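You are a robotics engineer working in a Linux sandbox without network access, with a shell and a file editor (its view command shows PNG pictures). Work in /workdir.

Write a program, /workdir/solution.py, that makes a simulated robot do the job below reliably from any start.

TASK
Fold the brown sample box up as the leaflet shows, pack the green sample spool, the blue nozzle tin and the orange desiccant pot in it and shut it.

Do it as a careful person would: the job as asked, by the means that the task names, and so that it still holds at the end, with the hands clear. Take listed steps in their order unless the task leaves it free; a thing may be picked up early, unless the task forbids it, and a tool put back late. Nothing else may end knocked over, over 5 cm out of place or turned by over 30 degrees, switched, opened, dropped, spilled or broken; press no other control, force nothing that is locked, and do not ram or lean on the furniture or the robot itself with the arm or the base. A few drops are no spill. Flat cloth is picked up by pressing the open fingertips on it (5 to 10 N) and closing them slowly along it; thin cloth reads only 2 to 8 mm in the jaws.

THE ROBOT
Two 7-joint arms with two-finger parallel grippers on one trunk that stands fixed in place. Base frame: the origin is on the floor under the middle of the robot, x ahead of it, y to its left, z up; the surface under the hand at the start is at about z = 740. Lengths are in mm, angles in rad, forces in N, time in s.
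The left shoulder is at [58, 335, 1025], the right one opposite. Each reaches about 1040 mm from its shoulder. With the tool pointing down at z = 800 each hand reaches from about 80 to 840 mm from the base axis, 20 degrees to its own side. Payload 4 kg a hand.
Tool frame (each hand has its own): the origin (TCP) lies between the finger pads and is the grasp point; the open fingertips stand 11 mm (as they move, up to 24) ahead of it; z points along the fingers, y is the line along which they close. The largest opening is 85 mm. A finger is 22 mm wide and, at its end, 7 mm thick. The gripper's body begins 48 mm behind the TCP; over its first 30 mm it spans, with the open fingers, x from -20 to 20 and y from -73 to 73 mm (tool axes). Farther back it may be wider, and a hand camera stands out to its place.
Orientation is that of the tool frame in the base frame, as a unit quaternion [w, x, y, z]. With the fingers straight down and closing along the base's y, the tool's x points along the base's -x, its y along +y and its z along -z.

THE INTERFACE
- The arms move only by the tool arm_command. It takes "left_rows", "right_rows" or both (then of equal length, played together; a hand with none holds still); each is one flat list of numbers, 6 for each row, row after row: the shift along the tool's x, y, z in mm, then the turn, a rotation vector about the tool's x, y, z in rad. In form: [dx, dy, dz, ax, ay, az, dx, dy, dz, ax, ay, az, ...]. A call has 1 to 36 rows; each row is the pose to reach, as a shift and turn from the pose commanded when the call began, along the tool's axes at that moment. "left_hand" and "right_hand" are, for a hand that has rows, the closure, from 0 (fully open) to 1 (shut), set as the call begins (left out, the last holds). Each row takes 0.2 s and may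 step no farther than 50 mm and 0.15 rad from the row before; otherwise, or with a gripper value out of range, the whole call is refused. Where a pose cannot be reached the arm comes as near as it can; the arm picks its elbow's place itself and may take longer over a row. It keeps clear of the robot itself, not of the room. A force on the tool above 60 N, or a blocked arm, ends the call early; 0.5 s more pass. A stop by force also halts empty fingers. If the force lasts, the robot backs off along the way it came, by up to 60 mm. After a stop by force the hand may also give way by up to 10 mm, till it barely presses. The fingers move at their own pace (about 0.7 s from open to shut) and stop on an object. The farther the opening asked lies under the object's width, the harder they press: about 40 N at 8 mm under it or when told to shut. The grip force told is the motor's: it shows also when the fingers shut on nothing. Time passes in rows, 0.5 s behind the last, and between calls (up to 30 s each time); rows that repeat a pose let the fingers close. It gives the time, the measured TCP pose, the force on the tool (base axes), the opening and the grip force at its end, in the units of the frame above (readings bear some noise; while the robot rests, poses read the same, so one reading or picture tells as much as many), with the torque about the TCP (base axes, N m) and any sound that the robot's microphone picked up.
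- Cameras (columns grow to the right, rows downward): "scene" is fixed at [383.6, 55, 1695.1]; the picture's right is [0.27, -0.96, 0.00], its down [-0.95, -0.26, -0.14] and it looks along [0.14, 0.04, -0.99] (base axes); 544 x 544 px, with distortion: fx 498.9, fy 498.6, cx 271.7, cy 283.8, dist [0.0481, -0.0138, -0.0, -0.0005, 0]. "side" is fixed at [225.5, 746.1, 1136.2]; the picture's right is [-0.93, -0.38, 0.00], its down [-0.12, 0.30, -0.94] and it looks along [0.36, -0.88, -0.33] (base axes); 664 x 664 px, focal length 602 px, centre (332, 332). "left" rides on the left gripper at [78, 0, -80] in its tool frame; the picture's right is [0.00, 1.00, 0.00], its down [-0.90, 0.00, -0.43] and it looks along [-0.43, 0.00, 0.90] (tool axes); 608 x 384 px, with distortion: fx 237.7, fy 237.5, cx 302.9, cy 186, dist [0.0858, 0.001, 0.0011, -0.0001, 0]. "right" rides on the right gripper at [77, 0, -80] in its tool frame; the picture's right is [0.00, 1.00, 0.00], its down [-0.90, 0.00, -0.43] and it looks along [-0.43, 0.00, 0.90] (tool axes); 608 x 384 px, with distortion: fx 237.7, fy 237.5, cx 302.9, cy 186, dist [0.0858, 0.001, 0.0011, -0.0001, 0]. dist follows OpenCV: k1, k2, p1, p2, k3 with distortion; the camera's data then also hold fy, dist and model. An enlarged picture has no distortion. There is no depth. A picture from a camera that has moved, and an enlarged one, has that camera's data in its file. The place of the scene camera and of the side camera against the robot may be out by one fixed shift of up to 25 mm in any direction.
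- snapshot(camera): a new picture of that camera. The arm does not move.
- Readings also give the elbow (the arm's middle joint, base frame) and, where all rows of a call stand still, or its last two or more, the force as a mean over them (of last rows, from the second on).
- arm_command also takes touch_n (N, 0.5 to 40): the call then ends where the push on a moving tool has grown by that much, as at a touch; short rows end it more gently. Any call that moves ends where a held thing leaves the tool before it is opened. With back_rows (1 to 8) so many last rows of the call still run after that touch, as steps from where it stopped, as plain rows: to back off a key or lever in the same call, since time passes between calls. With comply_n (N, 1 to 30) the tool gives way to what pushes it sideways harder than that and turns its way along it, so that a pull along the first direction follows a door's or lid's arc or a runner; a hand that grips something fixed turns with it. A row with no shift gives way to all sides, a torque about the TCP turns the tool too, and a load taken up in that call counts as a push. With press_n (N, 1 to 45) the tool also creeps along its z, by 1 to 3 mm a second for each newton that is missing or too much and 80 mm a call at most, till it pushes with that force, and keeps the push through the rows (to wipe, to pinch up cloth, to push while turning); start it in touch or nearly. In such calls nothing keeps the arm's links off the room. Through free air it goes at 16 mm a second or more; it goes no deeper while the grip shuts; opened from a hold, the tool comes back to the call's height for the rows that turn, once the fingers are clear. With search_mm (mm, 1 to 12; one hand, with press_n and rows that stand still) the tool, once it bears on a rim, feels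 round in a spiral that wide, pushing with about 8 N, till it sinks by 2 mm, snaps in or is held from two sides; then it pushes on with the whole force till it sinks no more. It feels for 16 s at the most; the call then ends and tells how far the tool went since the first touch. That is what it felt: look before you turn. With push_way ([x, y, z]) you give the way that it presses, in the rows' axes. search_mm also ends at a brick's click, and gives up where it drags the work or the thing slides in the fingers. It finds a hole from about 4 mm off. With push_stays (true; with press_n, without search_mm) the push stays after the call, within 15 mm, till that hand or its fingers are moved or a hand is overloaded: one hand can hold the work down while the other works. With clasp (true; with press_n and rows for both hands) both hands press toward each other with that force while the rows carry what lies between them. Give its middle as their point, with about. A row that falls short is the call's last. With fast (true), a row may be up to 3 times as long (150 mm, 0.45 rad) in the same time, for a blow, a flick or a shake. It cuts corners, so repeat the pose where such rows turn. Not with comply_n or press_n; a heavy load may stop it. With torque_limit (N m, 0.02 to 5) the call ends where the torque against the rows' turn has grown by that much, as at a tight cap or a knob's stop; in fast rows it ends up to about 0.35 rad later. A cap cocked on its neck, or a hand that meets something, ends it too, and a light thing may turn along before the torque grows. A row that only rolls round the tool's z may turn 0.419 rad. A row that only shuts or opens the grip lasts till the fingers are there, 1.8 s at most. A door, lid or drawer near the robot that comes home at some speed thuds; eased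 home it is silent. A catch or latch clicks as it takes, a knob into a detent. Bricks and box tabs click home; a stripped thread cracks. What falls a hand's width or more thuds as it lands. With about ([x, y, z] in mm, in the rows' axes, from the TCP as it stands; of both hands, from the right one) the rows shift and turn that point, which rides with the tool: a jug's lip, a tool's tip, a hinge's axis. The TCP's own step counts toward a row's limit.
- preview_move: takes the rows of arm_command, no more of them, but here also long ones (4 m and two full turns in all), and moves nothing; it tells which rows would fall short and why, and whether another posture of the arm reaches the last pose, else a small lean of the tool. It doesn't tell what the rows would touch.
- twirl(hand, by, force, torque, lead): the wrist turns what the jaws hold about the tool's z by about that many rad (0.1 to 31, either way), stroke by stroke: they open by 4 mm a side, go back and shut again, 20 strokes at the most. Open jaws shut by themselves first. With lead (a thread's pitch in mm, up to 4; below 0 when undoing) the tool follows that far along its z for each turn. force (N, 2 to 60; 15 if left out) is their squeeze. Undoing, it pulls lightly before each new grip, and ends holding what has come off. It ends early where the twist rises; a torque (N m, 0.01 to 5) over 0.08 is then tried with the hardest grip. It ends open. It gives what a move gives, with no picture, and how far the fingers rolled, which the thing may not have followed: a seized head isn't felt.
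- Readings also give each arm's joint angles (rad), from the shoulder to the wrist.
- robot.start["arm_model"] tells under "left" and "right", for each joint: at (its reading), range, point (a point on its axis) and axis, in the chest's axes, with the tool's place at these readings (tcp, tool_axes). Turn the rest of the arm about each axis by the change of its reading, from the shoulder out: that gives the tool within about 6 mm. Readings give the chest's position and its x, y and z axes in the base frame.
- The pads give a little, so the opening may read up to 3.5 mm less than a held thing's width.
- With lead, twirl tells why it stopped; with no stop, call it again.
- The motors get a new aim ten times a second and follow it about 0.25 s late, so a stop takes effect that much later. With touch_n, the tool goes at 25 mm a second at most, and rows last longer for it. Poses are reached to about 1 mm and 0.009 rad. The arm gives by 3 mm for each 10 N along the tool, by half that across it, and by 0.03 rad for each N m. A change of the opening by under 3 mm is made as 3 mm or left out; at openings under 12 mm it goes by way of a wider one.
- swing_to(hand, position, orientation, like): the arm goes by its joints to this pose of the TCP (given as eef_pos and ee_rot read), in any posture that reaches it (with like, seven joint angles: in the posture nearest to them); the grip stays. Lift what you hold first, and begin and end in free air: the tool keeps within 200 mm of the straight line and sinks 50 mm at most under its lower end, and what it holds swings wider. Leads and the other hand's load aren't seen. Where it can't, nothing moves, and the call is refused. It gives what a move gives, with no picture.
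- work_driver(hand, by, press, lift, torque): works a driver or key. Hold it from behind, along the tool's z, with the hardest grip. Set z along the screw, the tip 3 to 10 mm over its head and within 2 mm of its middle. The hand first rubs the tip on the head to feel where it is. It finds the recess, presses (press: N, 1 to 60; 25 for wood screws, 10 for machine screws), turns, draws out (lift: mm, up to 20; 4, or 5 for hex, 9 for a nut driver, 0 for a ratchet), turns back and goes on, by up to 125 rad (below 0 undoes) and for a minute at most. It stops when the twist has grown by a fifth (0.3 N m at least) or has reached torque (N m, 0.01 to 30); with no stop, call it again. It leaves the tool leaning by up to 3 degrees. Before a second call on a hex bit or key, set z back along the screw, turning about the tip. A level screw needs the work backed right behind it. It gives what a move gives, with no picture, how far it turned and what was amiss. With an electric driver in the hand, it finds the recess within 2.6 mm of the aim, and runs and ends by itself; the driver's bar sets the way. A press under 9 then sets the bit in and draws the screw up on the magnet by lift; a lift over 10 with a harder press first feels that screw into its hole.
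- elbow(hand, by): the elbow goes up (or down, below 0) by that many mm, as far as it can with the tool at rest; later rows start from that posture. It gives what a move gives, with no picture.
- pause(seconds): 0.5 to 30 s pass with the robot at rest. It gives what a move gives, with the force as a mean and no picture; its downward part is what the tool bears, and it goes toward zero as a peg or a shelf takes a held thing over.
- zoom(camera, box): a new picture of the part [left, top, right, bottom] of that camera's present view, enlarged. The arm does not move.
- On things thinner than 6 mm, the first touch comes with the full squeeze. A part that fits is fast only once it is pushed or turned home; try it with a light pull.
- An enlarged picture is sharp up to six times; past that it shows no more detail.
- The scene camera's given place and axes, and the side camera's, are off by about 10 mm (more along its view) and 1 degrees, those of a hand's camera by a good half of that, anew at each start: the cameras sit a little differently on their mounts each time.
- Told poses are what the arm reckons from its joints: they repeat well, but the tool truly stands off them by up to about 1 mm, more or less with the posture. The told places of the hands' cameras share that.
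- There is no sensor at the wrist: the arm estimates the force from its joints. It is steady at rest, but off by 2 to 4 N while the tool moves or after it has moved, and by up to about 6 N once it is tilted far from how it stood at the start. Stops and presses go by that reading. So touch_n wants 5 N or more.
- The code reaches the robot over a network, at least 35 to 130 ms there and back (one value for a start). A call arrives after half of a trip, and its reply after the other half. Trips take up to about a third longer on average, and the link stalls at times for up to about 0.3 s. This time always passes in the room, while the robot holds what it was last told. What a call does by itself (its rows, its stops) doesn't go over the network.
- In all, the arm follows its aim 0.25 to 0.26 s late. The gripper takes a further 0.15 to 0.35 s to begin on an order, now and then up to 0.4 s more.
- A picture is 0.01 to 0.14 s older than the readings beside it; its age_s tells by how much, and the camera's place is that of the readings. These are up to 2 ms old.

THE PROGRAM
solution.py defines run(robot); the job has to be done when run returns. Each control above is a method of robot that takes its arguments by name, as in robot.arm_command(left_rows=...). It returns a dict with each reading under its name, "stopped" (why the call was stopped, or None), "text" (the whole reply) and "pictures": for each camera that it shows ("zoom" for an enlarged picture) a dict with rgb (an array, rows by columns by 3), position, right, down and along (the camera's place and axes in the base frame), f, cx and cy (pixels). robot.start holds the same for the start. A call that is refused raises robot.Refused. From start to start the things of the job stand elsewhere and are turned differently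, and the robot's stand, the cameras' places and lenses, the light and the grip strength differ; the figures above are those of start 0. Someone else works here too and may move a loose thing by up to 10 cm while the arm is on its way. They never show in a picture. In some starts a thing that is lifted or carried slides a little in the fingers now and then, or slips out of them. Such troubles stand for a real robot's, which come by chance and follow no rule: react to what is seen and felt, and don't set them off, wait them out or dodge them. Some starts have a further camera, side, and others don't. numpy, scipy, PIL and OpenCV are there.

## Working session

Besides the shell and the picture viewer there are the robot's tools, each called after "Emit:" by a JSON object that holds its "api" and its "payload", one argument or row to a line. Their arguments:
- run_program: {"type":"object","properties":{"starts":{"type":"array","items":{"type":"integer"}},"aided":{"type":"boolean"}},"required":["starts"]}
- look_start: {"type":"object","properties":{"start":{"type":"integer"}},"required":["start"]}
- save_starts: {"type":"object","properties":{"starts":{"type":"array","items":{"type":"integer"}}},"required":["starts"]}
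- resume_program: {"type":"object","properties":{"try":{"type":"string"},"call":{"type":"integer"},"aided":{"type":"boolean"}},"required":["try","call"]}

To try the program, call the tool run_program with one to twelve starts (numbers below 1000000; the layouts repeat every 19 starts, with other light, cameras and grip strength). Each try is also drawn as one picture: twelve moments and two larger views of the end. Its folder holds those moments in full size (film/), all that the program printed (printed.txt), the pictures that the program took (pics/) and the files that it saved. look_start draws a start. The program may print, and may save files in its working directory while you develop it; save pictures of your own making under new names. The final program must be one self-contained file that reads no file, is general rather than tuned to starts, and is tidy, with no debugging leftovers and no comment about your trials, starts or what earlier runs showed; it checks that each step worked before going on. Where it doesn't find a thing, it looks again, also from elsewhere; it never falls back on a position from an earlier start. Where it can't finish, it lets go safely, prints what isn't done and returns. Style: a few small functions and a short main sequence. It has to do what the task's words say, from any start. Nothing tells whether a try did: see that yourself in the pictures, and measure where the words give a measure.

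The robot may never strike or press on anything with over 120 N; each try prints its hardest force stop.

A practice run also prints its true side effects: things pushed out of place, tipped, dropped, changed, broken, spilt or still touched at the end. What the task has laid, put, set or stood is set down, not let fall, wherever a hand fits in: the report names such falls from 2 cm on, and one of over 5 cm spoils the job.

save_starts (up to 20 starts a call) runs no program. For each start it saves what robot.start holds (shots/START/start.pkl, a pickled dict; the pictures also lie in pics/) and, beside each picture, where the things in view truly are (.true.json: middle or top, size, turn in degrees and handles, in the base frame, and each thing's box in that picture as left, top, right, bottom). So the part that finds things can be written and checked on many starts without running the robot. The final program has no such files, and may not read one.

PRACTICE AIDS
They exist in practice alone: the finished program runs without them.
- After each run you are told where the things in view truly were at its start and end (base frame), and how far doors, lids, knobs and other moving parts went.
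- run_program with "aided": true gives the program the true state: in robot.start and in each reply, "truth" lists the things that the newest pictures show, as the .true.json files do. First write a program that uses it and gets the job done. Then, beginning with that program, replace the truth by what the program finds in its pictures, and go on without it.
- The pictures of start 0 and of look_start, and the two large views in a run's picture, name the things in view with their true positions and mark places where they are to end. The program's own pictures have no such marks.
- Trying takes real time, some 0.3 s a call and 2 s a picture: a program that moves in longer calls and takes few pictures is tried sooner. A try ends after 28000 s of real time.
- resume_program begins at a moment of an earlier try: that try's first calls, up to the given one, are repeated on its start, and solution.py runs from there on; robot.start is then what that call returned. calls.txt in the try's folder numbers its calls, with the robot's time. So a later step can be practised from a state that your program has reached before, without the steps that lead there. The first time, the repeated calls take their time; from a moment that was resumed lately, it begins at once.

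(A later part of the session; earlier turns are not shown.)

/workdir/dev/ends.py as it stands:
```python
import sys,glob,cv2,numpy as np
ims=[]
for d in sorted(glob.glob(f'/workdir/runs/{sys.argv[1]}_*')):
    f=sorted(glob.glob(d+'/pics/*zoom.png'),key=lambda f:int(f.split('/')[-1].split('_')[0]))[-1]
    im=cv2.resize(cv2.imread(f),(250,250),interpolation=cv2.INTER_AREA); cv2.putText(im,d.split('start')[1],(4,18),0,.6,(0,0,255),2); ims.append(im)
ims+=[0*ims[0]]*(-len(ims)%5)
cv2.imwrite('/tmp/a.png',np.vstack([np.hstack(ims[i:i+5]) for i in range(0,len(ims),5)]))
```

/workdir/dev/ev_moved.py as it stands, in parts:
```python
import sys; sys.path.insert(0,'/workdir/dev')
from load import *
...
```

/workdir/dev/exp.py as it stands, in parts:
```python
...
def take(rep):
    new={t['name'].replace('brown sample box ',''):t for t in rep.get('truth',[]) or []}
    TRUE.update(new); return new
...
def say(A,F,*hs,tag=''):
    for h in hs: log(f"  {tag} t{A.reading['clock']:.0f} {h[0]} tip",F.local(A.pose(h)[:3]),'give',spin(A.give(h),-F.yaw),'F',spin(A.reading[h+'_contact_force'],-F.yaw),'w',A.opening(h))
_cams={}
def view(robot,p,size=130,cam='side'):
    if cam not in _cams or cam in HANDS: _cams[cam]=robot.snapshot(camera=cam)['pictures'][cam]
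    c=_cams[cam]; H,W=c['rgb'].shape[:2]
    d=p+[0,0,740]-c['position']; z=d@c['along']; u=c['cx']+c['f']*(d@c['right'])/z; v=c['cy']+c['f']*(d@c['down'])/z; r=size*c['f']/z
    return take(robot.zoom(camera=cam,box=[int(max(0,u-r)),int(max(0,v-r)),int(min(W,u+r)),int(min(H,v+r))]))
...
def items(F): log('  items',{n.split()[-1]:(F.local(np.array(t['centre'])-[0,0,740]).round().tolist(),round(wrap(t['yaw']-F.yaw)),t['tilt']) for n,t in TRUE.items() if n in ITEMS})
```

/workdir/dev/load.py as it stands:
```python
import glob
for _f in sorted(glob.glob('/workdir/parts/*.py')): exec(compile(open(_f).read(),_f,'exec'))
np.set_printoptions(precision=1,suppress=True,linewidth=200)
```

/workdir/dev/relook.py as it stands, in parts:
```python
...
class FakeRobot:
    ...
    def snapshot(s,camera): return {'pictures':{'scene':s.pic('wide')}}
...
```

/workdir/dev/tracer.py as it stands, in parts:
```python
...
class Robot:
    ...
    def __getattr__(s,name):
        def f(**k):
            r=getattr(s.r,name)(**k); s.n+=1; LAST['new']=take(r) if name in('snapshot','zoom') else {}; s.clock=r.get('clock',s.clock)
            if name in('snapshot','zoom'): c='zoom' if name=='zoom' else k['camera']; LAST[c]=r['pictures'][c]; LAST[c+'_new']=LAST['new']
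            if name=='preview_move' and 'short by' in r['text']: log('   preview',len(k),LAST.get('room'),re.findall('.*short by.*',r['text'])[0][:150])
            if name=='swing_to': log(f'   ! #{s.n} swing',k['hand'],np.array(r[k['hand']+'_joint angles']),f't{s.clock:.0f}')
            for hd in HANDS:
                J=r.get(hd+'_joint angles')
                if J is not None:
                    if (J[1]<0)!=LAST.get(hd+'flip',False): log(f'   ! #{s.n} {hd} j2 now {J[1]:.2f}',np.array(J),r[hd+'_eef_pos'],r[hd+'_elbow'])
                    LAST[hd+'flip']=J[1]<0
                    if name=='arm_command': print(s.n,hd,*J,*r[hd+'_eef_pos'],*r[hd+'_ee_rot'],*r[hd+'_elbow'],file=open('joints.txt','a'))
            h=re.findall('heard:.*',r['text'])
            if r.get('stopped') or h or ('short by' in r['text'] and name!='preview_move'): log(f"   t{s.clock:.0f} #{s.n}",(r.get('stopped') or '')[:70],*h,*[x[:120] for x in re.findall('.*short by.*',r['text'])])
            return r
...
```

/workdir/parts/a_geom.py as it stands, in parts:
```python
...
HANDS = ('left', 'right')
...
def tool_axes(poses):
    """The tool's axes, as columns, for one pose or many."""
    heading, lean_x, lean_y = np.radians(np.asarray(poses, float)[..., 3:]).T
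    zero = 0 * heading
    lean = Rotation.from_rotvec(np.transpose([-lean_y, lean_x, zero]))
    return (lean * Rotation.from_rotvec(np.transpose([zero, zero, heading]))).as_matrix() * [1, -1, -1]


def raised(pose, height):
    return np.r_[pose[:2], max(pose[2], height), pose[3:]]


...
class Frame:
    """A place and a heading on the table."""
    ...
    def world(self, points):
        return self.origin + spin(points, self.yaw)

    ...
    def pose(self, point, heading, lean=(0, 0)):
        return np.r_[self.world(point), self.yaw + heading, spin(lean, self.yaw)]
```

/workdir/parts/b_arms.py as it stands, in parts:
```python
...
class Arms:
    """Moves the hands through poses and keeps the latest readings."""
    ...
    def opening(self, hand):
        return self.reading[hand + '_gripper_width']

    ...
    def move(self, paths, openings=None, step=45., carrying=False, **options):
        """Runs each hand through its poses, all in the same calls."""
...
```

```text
truly, parts that move: brown sample box left front ear turns from 90 (shut) to 0 (open) degrees: -0 at the start, -56.1 to 142.8 on the way, 89.5 at the end; brown sample box left side turns from 90 (shut) to 0 (open) degrees: 0 at the start, 0 to 153.7 on the way, 89.9 at the end; brown sample box left back ear turns from 90 (shut) to 0 (open) degrees: 0 at the start, -56 to 144 on the way, 89.3 at the end; brown sample box front wall turns from 90 (shut) to 0 (open) degrees: -0 at the start, -0.1 to 90.9 on the way, 89.3 at the end; brown sample box wall top turns from 90 (shut) to 0 (open) degrees: -0 at the start, -0 to 97.7 on the way, 91.9 at the end; brown sample box inner wall turns from 90 (shut) to 0 (open) degrees: 0 at the start, 0 to 108.5 on the way, 87.5 at the end; brown sample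 box back wall turns from 90 (shut) to 0 (open) degrees: -0 at the start, -0.6 to 90.7 on the way, 87 at the end; brown sample box right front ear turns from 90 (shut) to 0 (open) degrees: -0 at the start, -42.1 to 145.1 on the way, 89.5 at the end
The box is folded, packed and shut.

start 84: the program ran to its end; ended at 759 s after 378 calls; force stops 1, the hardest at 60 N; side effects: none; picture: runs/116_start84/film.png
truly, at the start (base frame, mm): brown sample box middle [595.0, 10.0, 742.0], turned 0.0 degrees; green sample spool middle [362.0, 5.0, 752.0], turned 90.0 degrees; brown sample box inside top [595.0, 12.0, 743.0], turned 0.0 degrees; blue nozzle tin middle [411.0, -289.0, 750.0], turned -151.0 degrees; orange desiccant pot middle [367.0, -93.0, 754.0], turned 97.0 degrees; brown sample box left back ear middle [483.0, 99.0, 742.0], turned to 0.0 degrees (shut 90.0, open 0.0); brown sample box left side middle [483.0, 10.0, 742.0], turned to -0.0 degrees (shut 90.0, open 0.0); brown sample box left lid wing middle [493.0, 187.0, 743.0], turned to 0.0 degrees (shut 90.0, open 0.0); brown sample box back wall middle [595.0, 100.0, 742.0], turned to 0.5 degrees (shut 90.0, open 0.0); brown sample box left front ear middle [483.0, -82.0, 742.0], turned to 0.0 degrees (shut 90.0, open 0.0); brown sample box lid middle [595.0, 184.0, 743.0], turned to 0.2 degrees (shut 90.0, open 0.0); brown sample box front wall middle [595.0, -80.0, 742.0], turned to 0.0 degrees (shut 90.0, open 0.0); brown sample box wall top middle [595.0, -104.0, 742.0], turned to 0.0 degrees (shut 90.0, open 0.0); brown sample box lid flap middle [595.0, 264.0, 744.0], turned to -0.0 degrees (shut 90.0, open 0.0); brown sample box inner wall middle [595.0, -127.0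, 742.0], turned to 0.0 degrees (shut 90.0, open 0.0); brown sample box right back ear middle [707.0, 99.0, 742.0], turned to 0.0 degrees (shut 90.0, open 0.0)
truly, at the end (base frame, mm): brown sample box middle [442.0, -66.0, 741.0], turned -11.0 degrees; green sample spool middle [397.0, -47.0, 755.0], turned 79.0 degrees; brown sample box inside top [442.0, -64.0, 743.0], turned -11.0 degrees; blue nozzle tin middle [493.0, -68.0, 753.0], turned -101.0 degrees; orange desiccant pot middle [450.0, -44.0, 757.0], turned 86.0 degrees; yellow cloth middle [563.0, 429.0, 758.0], its own corners [[491.0, 500.0, 743.0], [561.0, 422.0, 743.0], [688.0, 384.0, 743.0], [494.0, 416.0, 743.0]], 25% lying open; brown sample box wall top middle [429.0, -130.0, 783.0], turned to 89.0 degrees (shut 90.0, open 0.0); brown sample box front wall middle [428.0, -134.0, 762.0], turned to 89.3 degrees (shut 90.0, open 0.0); brown sample box left front ear middle [365.0, -118.0, 762.0], turned to 89.5 degrees (shut 90.0, open 0.0); brown sample box inner wall middle [430.0, -127.0, 763.0], turned to 90.0 degrees (shut 90.0, open 0.0); brown sample box lid flap middle [431.0, -122.0, 764.0], turned to 85.3 degrees (shut 90.0, open 0.0); brown sample box right front ear middle [493.0, -143.0, 762.0], turned to 89.5 degrees (shut 90.0, open 0.0); brown sample box lid middle [443.0, -59.0, 781.0], turned to 94.1 degrees (shut 90.0, open 0.0); brown sample box left side middle [352.0, -48.0, 762.0], turned to 90.5 degrees (shut 90.0, open 0.0); brown sample box left lid wing middle [357.0, -44.0, 766.0], turned to 89.9 degrees (shut 90.0, open 0.0); brown sample box right side middle [531.0, -83.0, 762.0], turned to 90.3 degrees (shut 90.0, open 0.0)
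truly, parts that move: brown sample box left back ear turns from 90 (shut) to 0 (open) degrees: 0 at the start, -56.6 to 145.5 on the way, 89.3 at the end; brown sample box left side turns from 90 (shut) to 0 (open) degrees: -0 at the start, -0 to 153.8 on the way, 90.5 at the end; brown sample box left lid wing turns from 90 (shut) to 0 (open) degrees: 0 at the start, 0 to 160.1 on the way, 89.9 at the end; brown sample box back wall turns from 90 (shut) to 0 (open) degrees: 0.5 at the start, -0.4 to 90.7 on the way, 87 at the end; brown sample box left front ear turns from 90 (shut) to 0 (open) degrees: 0 at the start, -56.6 to 141.4 on the way, 89.5 at the end; brown sample box lid turns from 90 (shut) to 0 (open) degrees: 0.2 at the start, 0 to 94.1 on the way, 94.1 at the end; brown sample box front wall turns from 90 (shut) to 0 (open) degrees: 0 at the start, -0.1 to 90.9 on the way, 89.3 at the end; brown sample box wall top turns from 90 (shut) to 0 (open) degrees: 0 at the start, 0 to 98.5 on the way, 89 at the end
Wing: stopped in row 3 (left hand): the force on the tool passed its limit at 60 N (the readings are from after the stop); the commanded pose is now the measured one
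The box is folded, packed and shut.

start 91: the program ran to its end; ended at 626 s after 321 calls; force stops 0; side effects: none; picture: runs/116_start91/film.png
truly, at the start (base frame, mm): brown sample box middle [565.0, 90.0, 741.0], turned -135.0 degrees; green sample spool middle [474.0, 269.0, 752.0], turned 9.0 degrees; brown sample box inside top [566.0, 89.0, 743.0], turned -135.0 degrees; blue nozzle tin middle [711.0, -202.0, 750.0], turned 46.0 degrees; orange desiccant pot middle [520.0, -159.0, 754.0], turned 2.0 degrees; brown sample box right lid wing middle [618.0, -108.0, 741.0], turned to 0.0 degrees (shut 90.0, open 0.0); brown sample box right back ear middle [549.0, -52.0, 741.0], turned to 0.0 degrees (shut 90.0, open 0.0); brown sample box inner wall middle [468.0, 187.0, 741.0], turned to 0.0 degrees (shut 90.0, open 0.0); brown sample box wall top middle [485.0, 170.0, 741.0], turned to -0.0 degrees (shut 90.0, open 0.0); brown sample box front wall middle [502.0, 153.0, 741.0], turned to -0.0 degrees (shut 90.0, open 0.0); brown sample box left front ear middle [580.0, 233.0, 741.0], turned to -0.0 degrees (shut 90.0, open 0.0); brown sample box right side middle [486.0, 11.0, 741.0], turned to 0.0 degrees (shut 90.0, open 0.0); brown sample box lid middle [688.0, -34.0, 741.0], turned to 0.0 degrees (shut 90.0, open 0.0); brown sample box left side middle [645.0, 169.0, 741.0], turned to 0.0 degrees (shut 90.0, open 0.0); brown sample box right front ear middle [421.0, 75.0, 741.0], turned to -0.0 degrees (shut 90.0, open 0.0); brown sample box back wall middle [629.0, 26.0, 741.0], turned to -0.0 degrees (shut 90.0, open 0.0)
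truly, at the end (base frame, mm): brown sample box middle [517.0, -44.0, 741.0], turned 0.0 degrees; green sample spool middle [469.0, -34.0, 755.0], turned -157.0 degrees; brown sample box inside top [517.0, -42.0, 743.0], turned 0.0 degrees; blue nozzle tin middle [569.0, -38.0, 753.0], turned -92.0 degrees; orange desiccant pot middle [525.0, -22.0, 757.0], turned 136.0 degrees; brown sample box left front ear middle [451.0, -110.0, 762.0], turned to 89.5 degrees (shut 90.0, open 0.0); brown sample box wall top middle [517.0, -110.0, 782.0], turned to 91.6 degrees (shut 90.0, open 0.0); brown sample box front wall middle [517.0, -113.0, 762.0], turned to 89.3 degrees (shut 90.0, open 0.0); brown sample box inner wall middle [517.0, -106.0, 762.0], turned to 87.5 degrees (shut 90.0, open 0.0); brown sample box lid flap middle [517.0, -101.0, 765.0], turned to 85.8 degrees (shut 90.0, open 0.0); yellow cloth middle [663.0, 529.0, 758.0], its own corners [[591.0, 599.0, 743.0], [661.0, 522.0, 743.0], [788.0, 484.0, 743.0], [594.0, 516.0, 743.0]], 25% lying open; brown sample box left side middle [425.0, -44.0, 762.0], turned to 89.6 degrees (shut 90.0, open 0.0); brown sample box left lid wing middle [429.0, -39.0, 767.0], turned to 89.2 degrees (shut 90.0, open 0.0); brown sample box right front ear middle [583.0, -109.0, 762.0], turned to 89.5 degrees (shut 90.0, open 0.0); brown sample box lid middle [517.0, -36.0, 782.0], turned to 93.5 degrees (shut 90.0, open 0.0); brown sample box left back ear middle [448.0, 22.0, 762.0], turned to 89.3 degrees (shut 90.0, open 0.0)
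truly, parts that move: brown sample box right lid wing turns from 90 (shut) to 0 (open) degrees: 0 at the start, 0 to 161.7 on the way, 94.7 at the end; brown sample box right back ear turns from 90 (shut) to 0 (open) degrees: 0 at the start, -50.3 to 146.5 on the way, 89.3 at the end; brown sample box inner wall turns from 90 (shut) to 0 (open) degrees: 0 at the start, 0 to 109.6 on the way, 87.5 at the end; brown sample box wall top turns from 90 (shut) to 0 (open) degrees: -0 at the start, -0 to 97.7 on the way, 91.6 at the end; brown sample box front wall turns from 90 (shut) to 0 (open) degrees: -0 at the start, -0.1 to 90.9 on the way, 89.3 at the end; brown sample box left front ear turns from 90 (shut) to 0 (open) degrees: -0 at the start, -46.8 to 143.6 on the way, 89.5 at the end; brown sample box right side turns from 90 (shut) to 0 (open) degrees: 0 at the start, 0 to 152 on the way, 90.1 at the end; brown sample box lid turns from 90 (shut) to 0 (open) degrees: 0 at the start, -6.4 to 93.5 on the way, 93.5 at the end
The box is folded, packed and shut.
```

```bash
cd /workdir; python3 dev/ends.py 116; cp /tmp/a.png /tmp/ends.png; ls runs/116_start83/pics | grep png | tr '\n' ' '; echo; ls runs/116_start84/pics | grep png | tr '\n' ' '; cat runs/116_start83/printed.txt; grep -v "arm_command$" runs/116_start84/calls.txt | sed -n 40,120p | cut -c1-100 | tr '\n' ';'
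```

```text
000_left.png 000_right.png 000_scene.png 000_side.png 003_scene.png 004_zoom.png 006_left.png 008_left.png 012_left.png 016_right.png 018_right.png 022_right.png 024_scene.png 025_zoom.png 037_scene.png 057_scene.png 058_zoom.png 063_scene.png 088_scene.png 089_zoom.png 094_scene.png 112_scene.png 113_zoom.png 117_scene.png 134_scene.png 135_zoom.png 139_scene.png 159_scene.png 160_zoom.png 165_scene.png 187_scene.png 188_zoom.png 192_left.png 196_scene.png 200_scene.png 201_zoom.png 206_right.png 210_scene.png 214_scene.png 215_zoom.png 224_right.png 228_scene.png 232_scene.png 233_zoom.png 242_scene.png 249_scene.png 250_zoom.png 263_scene.png 281_scene.png 282_zoom.png 286_scene.png 303_scene.png 304_zoom.png 308_scene.png 325_scene.png 326_zoom.png 330_scene.png 347_scene.png 348_zoom.png 354_scene.png 370_scene.png 371_zoom.png 376_scene.png 388_scene.png 389_zoom.png 393_scene.png 405_scene.png 406_zoom.png 409_scene.png 412_scene.png 413_zoom.png 
000_left.png 000_right.png 000_scene.png 000_side.png 004_scene.png 005_zoom.png 007_left.png 010_left.png 014_left.png 018_right.png 020_right.png 024_right.png 027_scene.png 028_zoom.png 041_scene.png 048_scene.png 049_zoom.png 054_scene.png 076_scene.png 077_zoom.png 084_scene.png 104_scene.png 105_zoom.png 110_scene.png 128_scene.png 129_zoom.png 135_scene.png 152_scene.png 153_zoom.png 157_scene.png 176_scene.png 177_zoom.png 182_scene.png 202_scene.png 203_zoom.png 207_left.png 211_scene.png 215_scene.png 216_zoom.png 220_left.png 224_scene.png 228_scene.png 229_zoom.png 233_left.png 237_scene.png 241_scene.png 242_zoom.png 277_scene.png 283_scene.png 284_zoom.png 288_scene.png 297_scene.png 298_zoom.png 302_scene.png 320_scene.png 321_zoom.png 325_scene.png 342_scene.png 343_zoom.png 347_scene.png 365_scene.png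 366_zoom.png 373_scene.png 389_scene.png 390_zoom.png 395_scene.png 407_scene.png 408_zoom.png 411_scene.png 414_scene.png 415_zoom.png The box is folded, packed and shut.
104 243.1 s preview_move;108 253.6 s snapshot;113 274.2 s pause;116 288.1 s pause;123 302.1 s snapshot;124 302.5 s zoom;125 303.1 s preview_move;128 307.8 s snapshot;135 322.1 s pause;138 332.3 s pause;145 344.7 s snapshot;146 345.1 s zoom;147 345.7 s preview_move;151 356.2 s snapshot;170 391.1 s snapshot;171 391.5 s zoom;172 392.6 s preview_move;175 400.4 s snapshot;179 407.7 s snapshot;183 413.7 s snapshot;184 413.9 s zoom;185 414.3 s preview_move;188 420.8 s snapshot;192 431.9 s snapshot;196 438.0 s snapshot;197 438.2 s zoom;198 439.2 s preview_move;201 445.5 s snapshot;205 453.4 s snapshot;209 459.4 s snapshot;210 459.6 s zoom;211 459.9 s preview_move;212 460.7 s preview_move;213 461.5 s preview_move;214 462.3 s preview_move;215 463.0 s preview_move;216 463.9 s preview_move;217 464.7 s preview_move;218 465.4 s preview_move;219 466.2 s preview_move;220 467.0 s preview_move;221 467.7 s preview_move;222 468.4 s preview_move;223 469.1 s preview_move;224 470.3 s preview_move;225 471.1 s preview_move;226 471.6 s preview_move;227 472.7 s preview_move;228 473.6 s preview_move;229 474.7 s preview_move;230 475.5 s preview_move;231 476.0 s preview_move;232 476.5 s preview_move;233 477.3 s preview_move;234 478.1 s preview_move;235 478.8 s preview_move;236 479.6 s preview_move;237 480.4 s preview_move;238 481.3 s preview_move;239 482.0 s preview_move;240 482.8 s preview_move;241 483.9 s preview_move;244 489.4 s snapshot;250 500.4 s snapshot;251 500.6 s zoom;252 501.4 s preview_move;255 506.9 s snapshot;264 527.7 s snapshot;265 528.1 s zoom;266 529.0 s preview_move;269 533.5 s snapshot;277 547.8 s pause;280 559.5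 s pause;286 571.6 s snapshot;287 571.9 s zoom;288 572.5 s preview_move;291 578.3 s snapshot;298 595.0 s pause;301 606.2 s pause;307 618.6 s snapshot;308 619.0 s zoom;
```

View /tmp/ends.png

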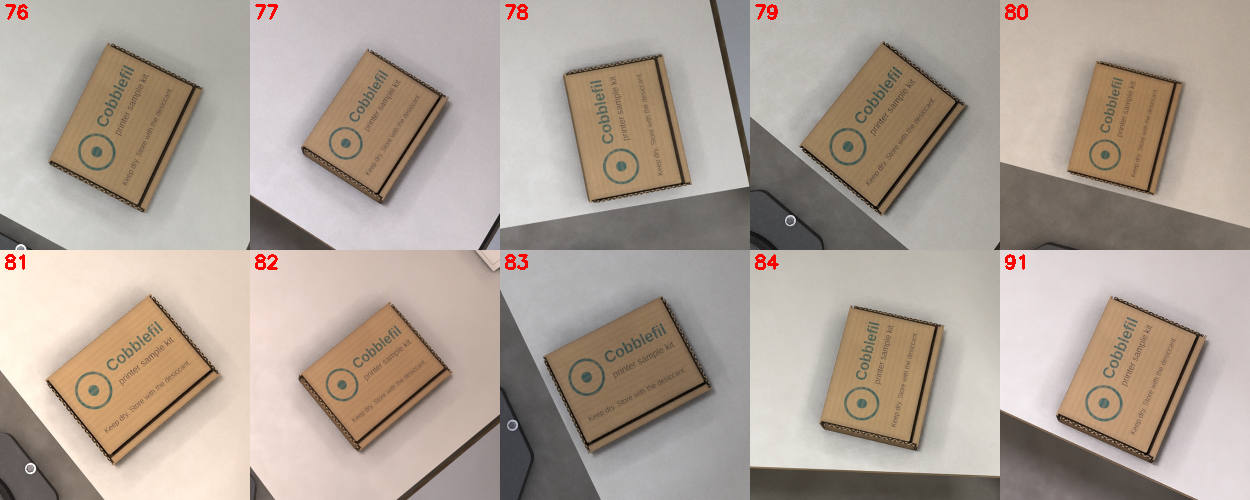

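```bash
cd /workdir; cat > dev/strip.py <<'P'
import sys
from PIL import Image, ImageDraw
run,size,cols=sys.argv[1],int(sys.argv[2]),int(sys.argv[3]); names=sys.argv[4:]
o=Image.new('RGB',(size*cols,size*-(-len(names)//cols)))
for i,n in enumerate(names):
    m=Image.open(f'/workdir/runs/{run}/pics/{n}.png').convert('RGB'); m=m.resize((size,size*m.height//m.width)); ImageDraw.Draw(m).text((4,4),n,fill='red')
    o.paste(m,(size*(i%cols),size*(i//cols)))
o.save('/tmp/a.png')
P
python3 dev/strip.py 116_start83 480 3 215_zoom 224_right 228_scene 233_zoom 250_zoom 348_zoom; cp /tmp/a.png /tmp/b.png; python3 dev/strip.py 116_start84 480 3 242_zoom 277_scene 284_zoom 288_scene 297_scene 298_zoom; sed -n 250,266p runs/116_start84/calls.txt;  sed -n 185,203p runs/116_start83/calls.txt
```

```text
250 500.4 s snapshot
251 500.6 s zoom
252 501.4 s preview_move
253 505.8 s arm_command
254 506.8 s arm_command
255 506.9 s snapshot
256 508.3 s arm_command
257 513.1 s arm_command
258 516.3 s arm_command
259 517.7 s arm_command
260 519.3 s arm_command
261 522.7 s arm_command
262 523.6 s arm_command
263 527.6 s arm_command
264 527.7 s snapshot
265 528.1 s zoom
266 529.0 s preview_move
185 374.4 s arm_command
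186 374.4 s snapshot
187 374.6 s zoom
188 375.3 s preview_move
189 375.3 s preview_move
190 375.4 s preview_move
191 375.5 s preview_move
192 375.6 s preview_move
193 375.6 s preview_move
194 378.4 s arm_command
195 379.3 s arm_command
196 379.4 s snapshot
197 380.5 s arm_command
198 381.9 s arm_command
199 384.3 s arm_command
200 384.4 s snapshot
201 385.6 s arm_command
202 387.4 s arm_command
203 391.3 s arm_command
```

View /tmp/b.png

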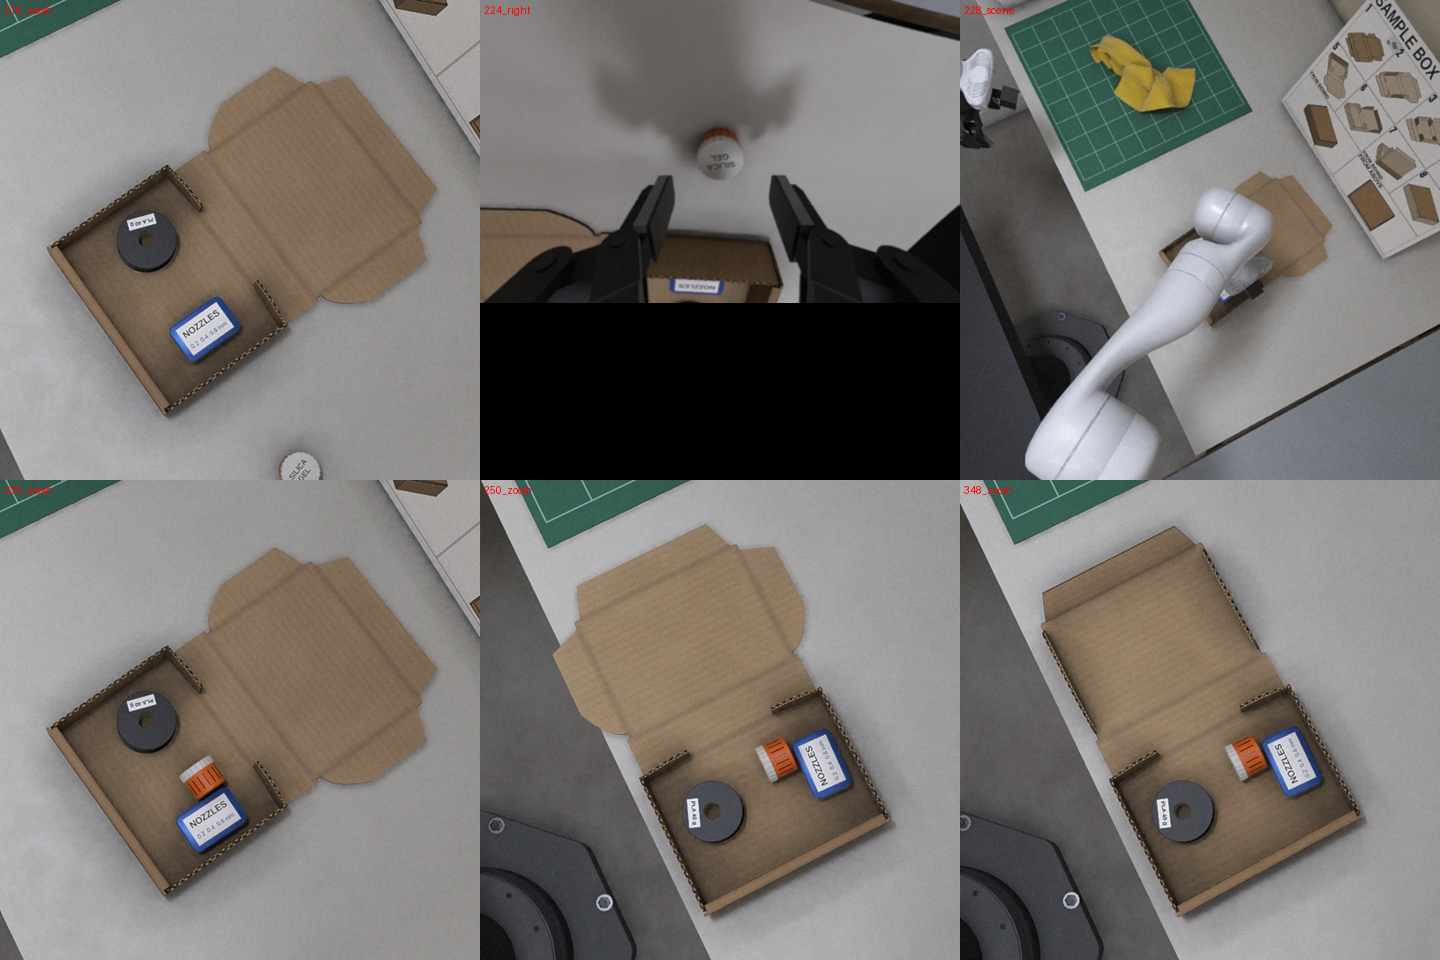

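View /tmp/a.png

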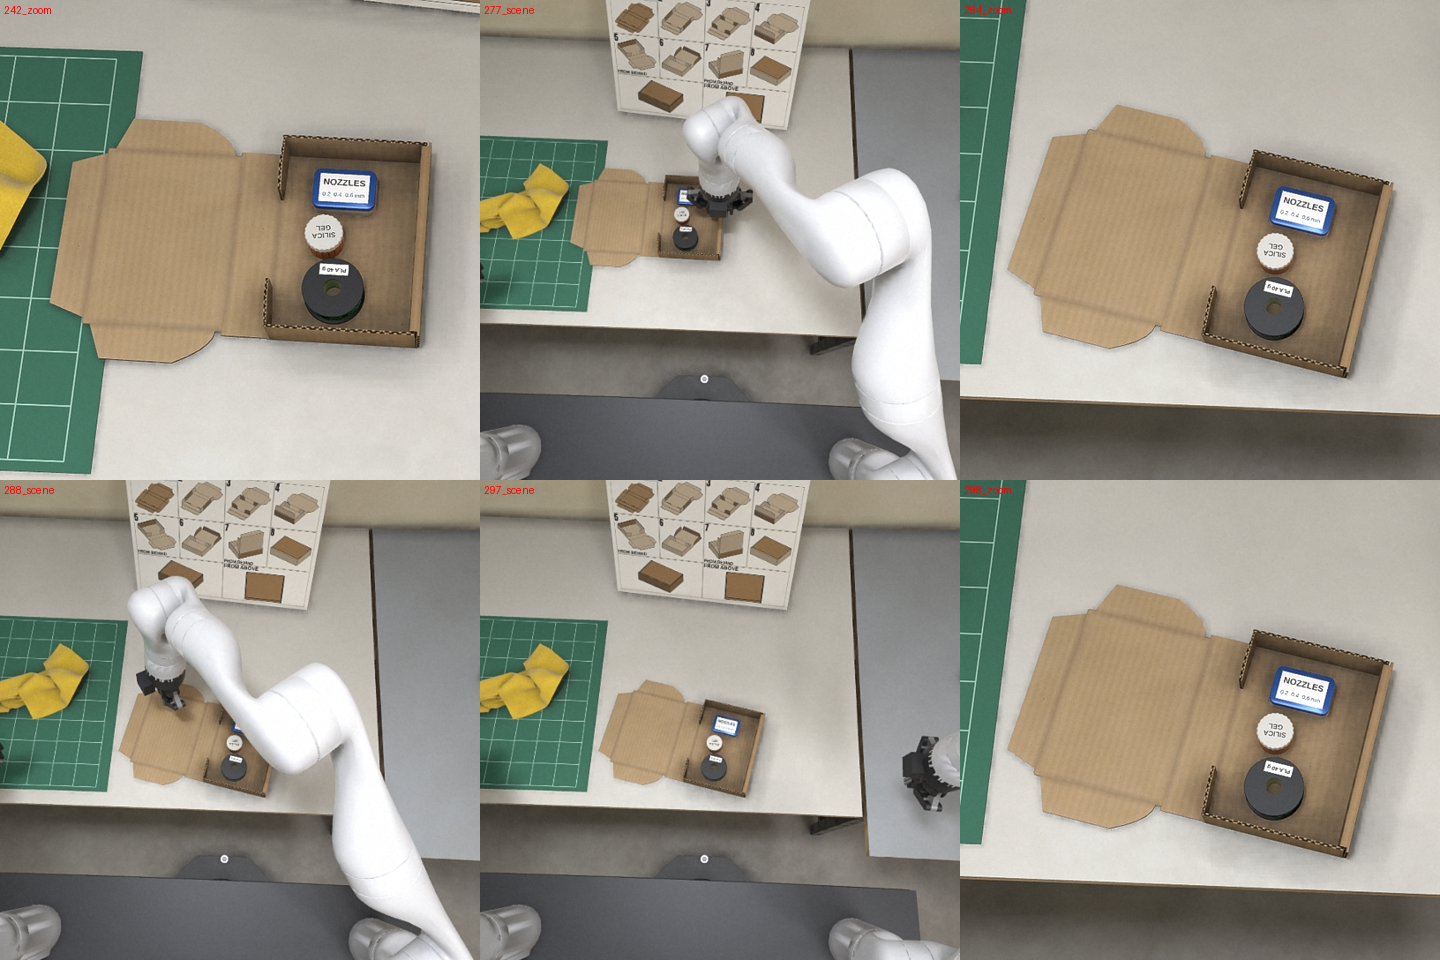

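```bash
cd /workdir; cat > solution.py <<'P'
import sys; sys.path.insert(0,'/workdir/dev')
import load
from load import *
def run(robot):
    r=robot.start; A=Arms(robot)
    print(r['text'][:300].replace('\n',' | '))
    for h in HANDS: print(h,A.pose(h),np.array(r[h+'_contact_force']),r[h+'_gripper_width'],np.round(r[h+'_joint angles'],2).tolist())
    for c in ('left','right','side','scene'):
        try: p=robot.snapshot(camera=c)
        except robot.Refused: continue
        if c in HANDS:
            for t in p.get('truth',[]):
                if 'box' not in t['name'] and ('pot' in t['name'] or 'tin' in t['name']): print(c,{k:v for k,v in t.items() if k not in('box','handles','size')})
P
cat dev/exp.py | head -30
```

```text
from load import *
import pickle
_log=None
def log(*a):
    global _log
    if _log is None: _log=open('log.txt','a')
    print(*a,file=_log,flush=True)
def short(n): return {'lid':'lid','lid flap':'flap','front wall':'fw','wall top':'top','inner wall':'iw','back wall':'bw'}.get(n,''.join(w[0] for w in n.split()).upper())
TRUE={}
def take(rep):
    new={t['name'].replace('brown sample box ',''):t for t in rep.get('truth',[]) or []}
    TRUE.update(new); return new
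def truth(robot,tag='',cam='scene'):
    new=take(robot.snapshot(camera=cam)); b=TRUE['brown sample box']
    log(tag,'BOX',b['centre'],b['yaw'],b['tilt'],' '.join(f"{short(n)}={t['now']:.0f}" for n,t in sorted(new.items()) if abs(t.get('now',0))>0.5))
    return Frame(b['centre'][0],b['centre'][1],b['yaw'])
def resume(robot):
    robot.start=dict(robot.pause(seconds=0.5)); return Arms(robot)
def say(A,F,*hs,tag=''):
    for h in hs: log(f"  {tag} t{A.reading['clock']:.0f} {h[0]} tip",F.local(A.pose(h)[:3]),'give',spin(A.give(h),-F.yaw),'F',spin(A.reading[h+'_contact_force'],-F.yaw),'w',A.opening(h))
_cams={}
def view(robot,p,size=130,cam='side'):
    if cam not in _cams or cam in HANDS: _cams[cam]=robot.snapshot(camera=cam)['pictures'][cam]
    c=_cams[cam]; H,W=c['rgb'].shape[:2]
    d=p+[0,0,740]-c['position']; z=d@c['along']; u=c['cx']+c['f']*(d@c['right'])/z; v=c['cy']+c['f']*(d@c['down'])/z; r=size*c['f']/z
    return take(robot.zoom(camera=cam,box=[int(max(0,u-r)),int(max(0,v-r)),int(min(W,u+r)),int(min(H,v+r))]))
class Aided:
    """Stands in for the vision."""
    def __init__(s,robot): s.robot=robot; take(robot.start); s.look()
    def look(s,tag=''):
```

Emit:
{"api": "resume_program", "payload": {
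  "try": "116_start83",
  "call": 200,
  "aided": true
}}

```text
start 83: the program ran to its end; ended at 385 s after 4 calls; force stops 0; side effects: kit pot is still touched; picture: runs/117_start83/film.png
truly, at the start (base frame, mm): brown sample box middle [601.0, -5.0, 741.0], turned -81.0 degrees; green sample spool middle [617.0, 187.0, 752.0], turned 175.0 degrees; brown sample box inside top [603.0, -5.0, 743.0], turned -81.0 degrees; blue nozzle tin middle [484.0, -224.0, 750.0], turned 10.0 degrees; orange desiccant pot middle [632.0, -207.0, 754.0], turned 23.0 degrees; brown sample box left front ear middle [494.0, 92.0, 741.0], turned to -0.0 degrees (shut 90.0, open 0.0); brown sample box left side middle [584.0, 106.0, 741.0], turned to 0.0 degrees (shut 90.0, open 0.0); brown sample box left back ear middle [672.0, 119.0, 741.0], turned to 0.0 degrees (shut 90.0, open 0.0); brown sample box front wall middle [513.0, -19.0, 741.0], turned to -0.0 degrees (shut 90.0, open 0.0); brown sample box wall top middle [489.0, -22.0, 741.0], turned to -0.0 degrees (shut 90.0, open 0.0); brown sample box inner wall middle [466.0, -26.0, 741.0], turned to 0.0 degrees (shut 90.0, open 0.0); brown sample box back wall middle [690.0, 8.0, 741.0], turned to -0.0 degrees (shut 90.0, open 0.0); brown sample box right front ear middle [528.0, -130.0, 741.0], turned to -0.0 degrees (shut 90.0, open 0.0); brown sample box left lid wing middle [761.0, 123.0, 741.0], turned to 0.0 degrees (shut 90.0, open 0.0); brown sample box right side middle [618.0, -116.0, 741.0], turned to 0.0 degrees (shut 90.0, open 0.0); brown sample box lid middle [774.0, 21.0, 741.0], turned to -0.0 degrees (shut 90.0, open 0.0)
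truly, at the end (base frame, mm): brown sample box middle [603.0, -4.0, 741.0], turned -82.0 degrees; green sample spool middle [606.0, 45.0, 755.0], turned 169.0 degrees; blue nozzle tin middle [616.0, -54.0, 753.0], turned 8.0 degrees; orange desiccant pot middle [627.0, -25.0, 795.0], turned 14.0 degrees; brown sample box wall top middle [537.0, -14.0, 782.0], turned to 94.0 degrees (shut 90.0, open 0.0); brown sample box right back ear middle [680.0, -62.0, 762.0], turned to 84.4 degrees (shut 90.0, open 0.0); brown sample box inner wall middle [541.0, -14.0, 762.0], turned to 85.0 degrees (shut 90.0, open 0.0); brown sample box back wall middle [692.0, 9.0, 741.0], turned to 0.0 degrees (shut 90.0, open 0.0); brown sample box left back ear middle [660.0, 73.0, 762.0], turned to 84.0 degrees (shut 90.0, open 0.0); brown sample box right side middle [616.0, -95.0, 762.0], turned to 89.9 degrees (shut 90.0, open 0.0); brown sample box front wall middle [534.0, -15.0, 762.0], turned to 89.3 degrees (shut 90.0, open 0.0); brown sample box left side middle [589.0, 86.0, 762.0], turned to 90.2 degrees (shut 90.0, open 0.0); brown sample box right front ear middle [547.0, -79.0, 762.0], turned to 89.5 degrees (shut 90.0, open 0.0); brown sample box lid middle [775.0, 21.0, 742.0], turned to -0.0 degrees (shut 90.0, open 0.0); brown sample box right lid wing middle [793.0, -80.0, 742.0], turned to 0.0 degrees (shut 90.0, open 0.0); brown sample box left lid wing middle [763.0, 123.0, 742.0], turned to 0.0 degrees (shut 90.0, open 0.0)
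truly, parts that move: brown sample box left front ear turns from 90 (shut) to 0 (open) degrees: -0 at the start, -56.1 to 142.8 on the way, 89.5 at the end; brown sample box left side turns from 90 (shut) to 0 (open) degrees: 0 at the start, 0 to 153.7 on the way, 90.2 at the end; brown sample box left back ear turns from 90 (shut) to 0 (open) degrees: 0 at the start, -56 to 144 on the way, 84 at the end; brown sample box front wall turns from 90 (shut) to 0 (open) degrees: -0 at the start, -0.1 to 90.9 on the way, 89.3 at the end; brown sample box wall top turns from 90 (shut) to 0 (open) degrees: -0 at the start, -0 to 97.7 on the way, 94 at the end; brown sample box inner wall turns from 90 (shut) to 0 (open) degrees: 0 at the start, 0 to 108.5 on the way, 85 at the end; brown sample box back wall turns from 90 (shut) to 0 (open) degrees: -0 at the start, -0.6 to 0.3 on the way, 0 at the end; brown sample box right front ear turns from 90 (shut) to 0 (open) degrees: -0 at the start, -42.1 to 145.1 on the way, 89.5 at the end
taken
left [351.4 400.1 169.5 -33.   -0.    0. ] [-1.8  1.5 -0.1] 68.4 [0.21, 0.13, 0.5, 2.13, -0.08, 0.89, 0.92]
right [624.2  -6.3  52.  -81.6   0.3   0. ] [-1.6 -0.8 -0.6] 34.5 [0.48, 1.03, -0.1, 0.92, 0.09, 1.19, -1.98]
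left {'name': 'blue nozzle tin', 'centre': [616.0, -54.0, 753.0], 'yaw': 8.0, 'tilt': 0, 'foot_top_z': [743.0, 763.0]}
left {'name': 'orange desiccant pot', 'centre': [627.0, -25.0, 795.0], 'yaw': 14.0, 'tilt': 53, 'foot_top_z': [770.0, 819.0]}
right {'name': 'blue nozzle tin', 'centre': [616.0, -54.0, 753.0], 'yaw': 8.0, 'tilt': 0, 'foot_top_z': [743.0, 763.0]}
right {'name': 'orange desiccant pot', 'centre': [627.0, -25.0, 795.0], 'yaw': 14.0, 'tilt': 53, 'foot_top_z': [770.0, 819.0]}
```

Emit:
{"api": "resume_program", "payload": {
  "try": "116_start84",
  "call": 260,
  "aided": true
}}

```text
start 84: the program ran to its end; ended at 520 s after 4 calls; force stops 1, the hardest at 60 N; side effects: kit box lid is still touched; picture: runs/118_start84/film.png
truly, at the start (base frame, mm): brown sample box middle [595.0, 10.0, 742.0], turned 0.0 degrees; green sample spool middle [362.0, 5.0, 752.0], turned 90.0 degrees; brown sample box inside top [595.0, 12.0, 743.0], turned 0.0 degrees; blue nozzle tin middle [411.0, -289.0, 750.0], turned -151.0 degrees; orange desiccant pot middle [367.0, -93.0, 754.0], turned 97.0 degrees; brown sample box left back ear middle [483.0, 99.0, 742.0], turned to 0.0 degrees (shut 90.0, open 0.0); brown sample box left side middle [483.0, 10.0, 742.0], turned to -0.0 degrees (shut 90.0, open 0.0); brown sample box left lid wing middle [493.0, 187.0, 743.0], turned to 0.0 degrees (shut 90.0, open 0.0); brown sample box back wall middle [595.0, 100.0, 742.0], turned to 0.5 degrees (shut 90.0, open 0.0); brown sample box left front ear middle [483.0, -82.0, 742.0], turned to 0.0 degrees (shut 90.0, open 0.0); brown sample box lid middle [595.0, 184.0, 743.0], turned to 0.2 degrees (shut 90.0, open 0.0); brown sample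 box front wall middle [595.0, -80.0, 742.0], turned to 0.0 degrees (shut 90.0, open 0.0); brown sample box wall top middle [595.0, -104.0, 742.0], turned to 0.0 degrees (shut 90.0, open 0.0); brown sample box lid flap middle [595.0, 264.0, 744.0], turned to -0.0 degrees (shut 90.0, open 0.0); brown sample box inner wall middle [595.0, -127.0, 742.0], turned to 0.0 degrees (shut 90.0, open 0.0); brown sample box right back ear middle [707.0, 99.0, 742.0], turned to 0.0 degrees (shut 90.0, open 0.0)
truly, at the end (base frame, mm): brown sample box middle [441.0, -64.0, 742.0], turned -12.0 degrees; green sample spool middle [397.0, -44.0, 755.0], turned 78.0 degrees; brown sample box inside top [441.0, -62.0, 743.0], turned -12.0 degrees; blue nozzle tin middle [493.0, -67.0, 753.0], turned -102.0 degrees; orange desiccant pot middle [450.0, -43.0, 757.0], turned 85.0 degrees; brown sample box right lid wing middle [578.0, 87.0, 742.0], turned to 0.3 degrees (shut 90.0, open 0.0); brown sample box lid middle [477.0, 106.0, 741.0], turned to 0.1 degrees (shut 90.0, open 0.0); brown sample box lid flap middle [494.0, 185.0, 742.0], turned to 0.2 degrees (shut 90.0, open 0.0); brown sample box back wall middle [460.0, 24.0, 742.0], turned to -0.1 degrees (shut 90.0, open 0.0); brown sample box right back ear middle [522.0, -13.0, 762.0], turned to 88.3 degrees (shut 90.0, open 0.0); brown sample box left lid wing middle [378.0, 130.0, 742.0], turned to 0.0 degrees (shut 90.0, open 0.0); brown sample box left back ear middle [389.0, 16.0, 762.0], turned to 85.4 degrees (shut 90.0, open 0.0); brown sample box right side middle [531.0, -83.0, 762.0], turned to 89.1 degrees (shut 90.0, open 0.0); brown sample box left side middle [352.0, -45.0, 762.0], turned to 90.7 degrees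 (shut 90.0, open 0.0); brown sample box inner wall middle [428.0, -125.0, 762.0], turned to 89.7 degrees (shut 90.0, open 0.0); brown sample box wall top middle [427.0, -129.0, 783.0], turned to 89.3 degrees (shut 90.0, open 0.0)
truly, parts that move: brown sample box left back ear turns from 90 (shut) to 0 (open) degrees: 0 at the start, -56.6 to 145.5 on the way, 85.4 at the end; brown sample box left side turns from 90 (shut) to 0 (open) degrees: -0 at the start, -0 to 153.8 on the way, 90.7 at the end; brown sample box left lid wing turns from 90 (shut) to 0 (open) degrees: 0 at the start, 0 to 0 on the way, 0 at the end; brown sample box back wall turns from 90 (shut) to 0 (open) degrees: 0.5 at the start, -0.4 to 0.8 on the way, -0.1 at the end; brown sample box left front ear turns from 90 (shut) to 0 (open) degrees: 0 at the start, -56.6 to 141.4 on the way, 89.5 at the end; brown sample box lid turns from 90 (shut) to 0 (open) degrees: 0.2 at the start, 0 to 0.4 on the way, 0.1 at the end; brown sample box front wall turns from 90 (shut) to 0 (open) degrees: 0 at the start, -0.1 to 90.9 on the way, 89.3 at the end; brown sample box wall top turns from 90 (shut) to 0 (open) degrees: 0 at the start, 0 to 98.5 on the way, 89.3 at the end
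clock: 519.3 | left_eef_pos: [347.9, 144.9, 858.3] | left_ee_rot: [-0.001, 0.101, 0.995, 0.001] | left_contact_force: [-0.3, 0.5, -0.3] | left_torque: [0.07, -0.11, -0.02] | left_gripper_width: 0.0 | left_gripper_force: 0.0 | left_joint angles: [0.436, 0.377, -0.169, 2.114, 0.101, 0.661, 2.67] | left_elbow: [201.9,
left [ 347.9  145.    94.3 -191.6    0.1   -0.1] [-0.3  0.5 -0.3] 0.0 [0.44, 0.38, -0.17, 2.11, 0.1, 0.66, 2.67]
right [528.  107.8   4.3 -56.8   4.2  -8.9] [-0.4 -0.6  1.6] 0.0 [0.63, 1.03, -0.07, 1.11, -0.13, 0.97, -1.59]
left {'name': 'blue nozzle tin', 'centre': [493.0, -67.0, 753.0], 'yaw': -102.0, 'tilt': 0, 'foot_top_z': [743.0, 763.0]}
left {'name': 'orange desiccant pot', 'centre': [450.0, -43.0, 757.0], 'yaw': 85.0, 'tilt': 0, 'foot_top_z': [743.0, 771.0]}
right {'name': 'blue nozzle tin', 'centre': [493.0, -67.0, 753.0], 'yaw': -102.0, 'tilt': 0, 'foot_top_z': [743.0, 763.0]}
right {'name': 'orange desiccant pot', 'centre': [450.0, -43.0, 757.0], 'yaw': 85.0, 'tilt': 0, 'foot_top_z': [743.0, 771.0]}
```

```bash
cd /workdir; ls runs/117_start83/pics runs/118_start84/pics | grep png | tr '\n' ' '; python3 dev/strip.py 117_start83 700 2 $(ls runs/117_start83/pics | grep -E "(right|side).png" | tail -2 | sed 's/.png//')
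```

```text
237_scene.png 238_left.png 239_right.png 240_side.png 241_scene.png 305_left.png 306_right.png 307_side.png 308_scene.png 
```

View /tmp/a.png

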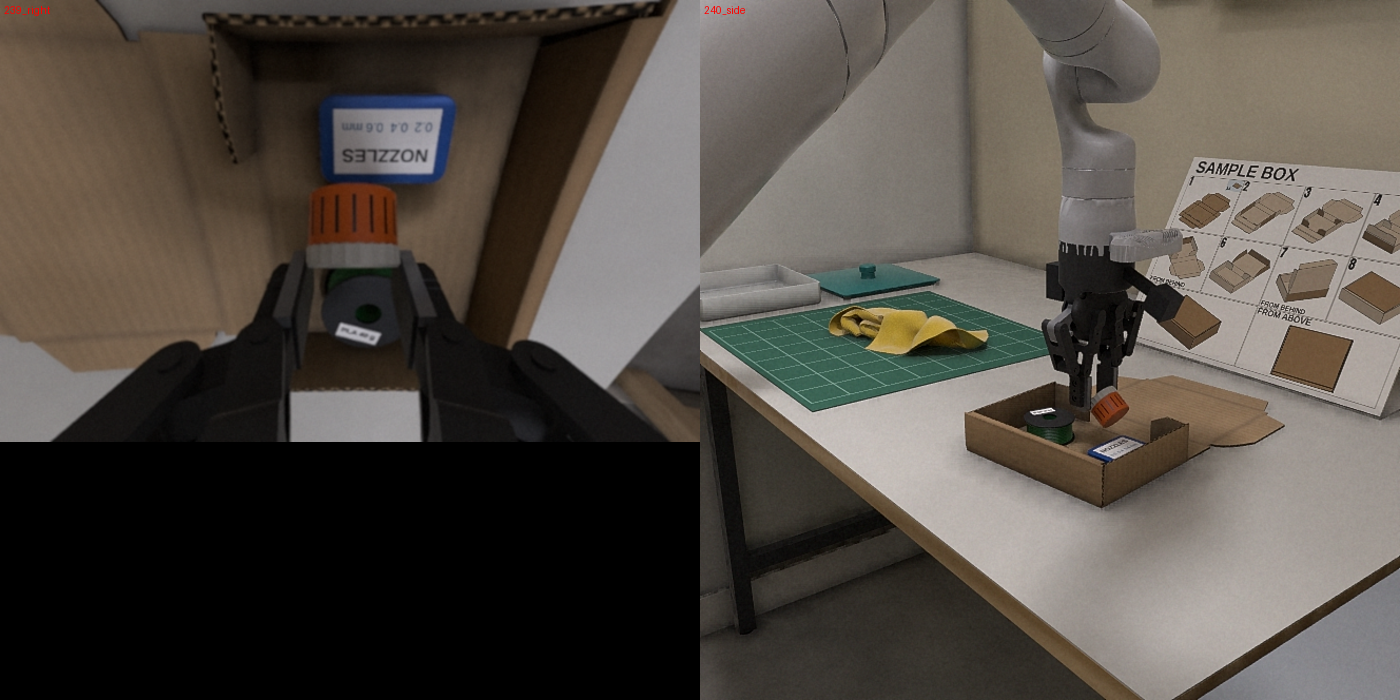

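```bash
cd /workdir; cat > solution.py <<'P'
import sys; sys.path.insert(0,'/workdir/dev')
from exp import *
def show(A,h,tag):
    r=A.reading; print(tag,f"t{r['clock']:.1f}",A.pose(h),'F',np.array(r[h+'_contact_force']),'w',r[h+'_gripper_width'],r[h+'_gripper_force'],r['stopped'],np.round(r[h+'_joint angles'],2).tolist())
def run(robot):
    A=Arms(robot)
    if robot.start['clock']<450:
        h='right'; box=Frame(603,-4,-82)
        def pot():
            t=take(robot.snapshot(camera='right')).get('orange desiccant pot'); p=A.pose(h)
            print('    pot',t and ((np.array(t['centre'])-[0,0,740]-p[:3])@tool_axes(p),t['tilt']))
        show(A,h,'start'); pot()
        pick=A.aim[h].copy(); put=np.r_[624.2,-6.3,52,-81.6,0,0]
        carry=np.linspace(raised(pick,52),put,5); carry[1:-1,:2]=box.world(np.array([(135,115,0),(5,115,0),(5,25,0)]))[:,:2]
        for p in carry:
            A.move({h:[p]},step=30); show(A,h,''); pot()
    else:
        print(robot.start['text'][-500:])
        for h in HANDS: show(A,h,h)
        view(robot,A.pose('left')[:3],90)
P

```

```text
(no output)
```

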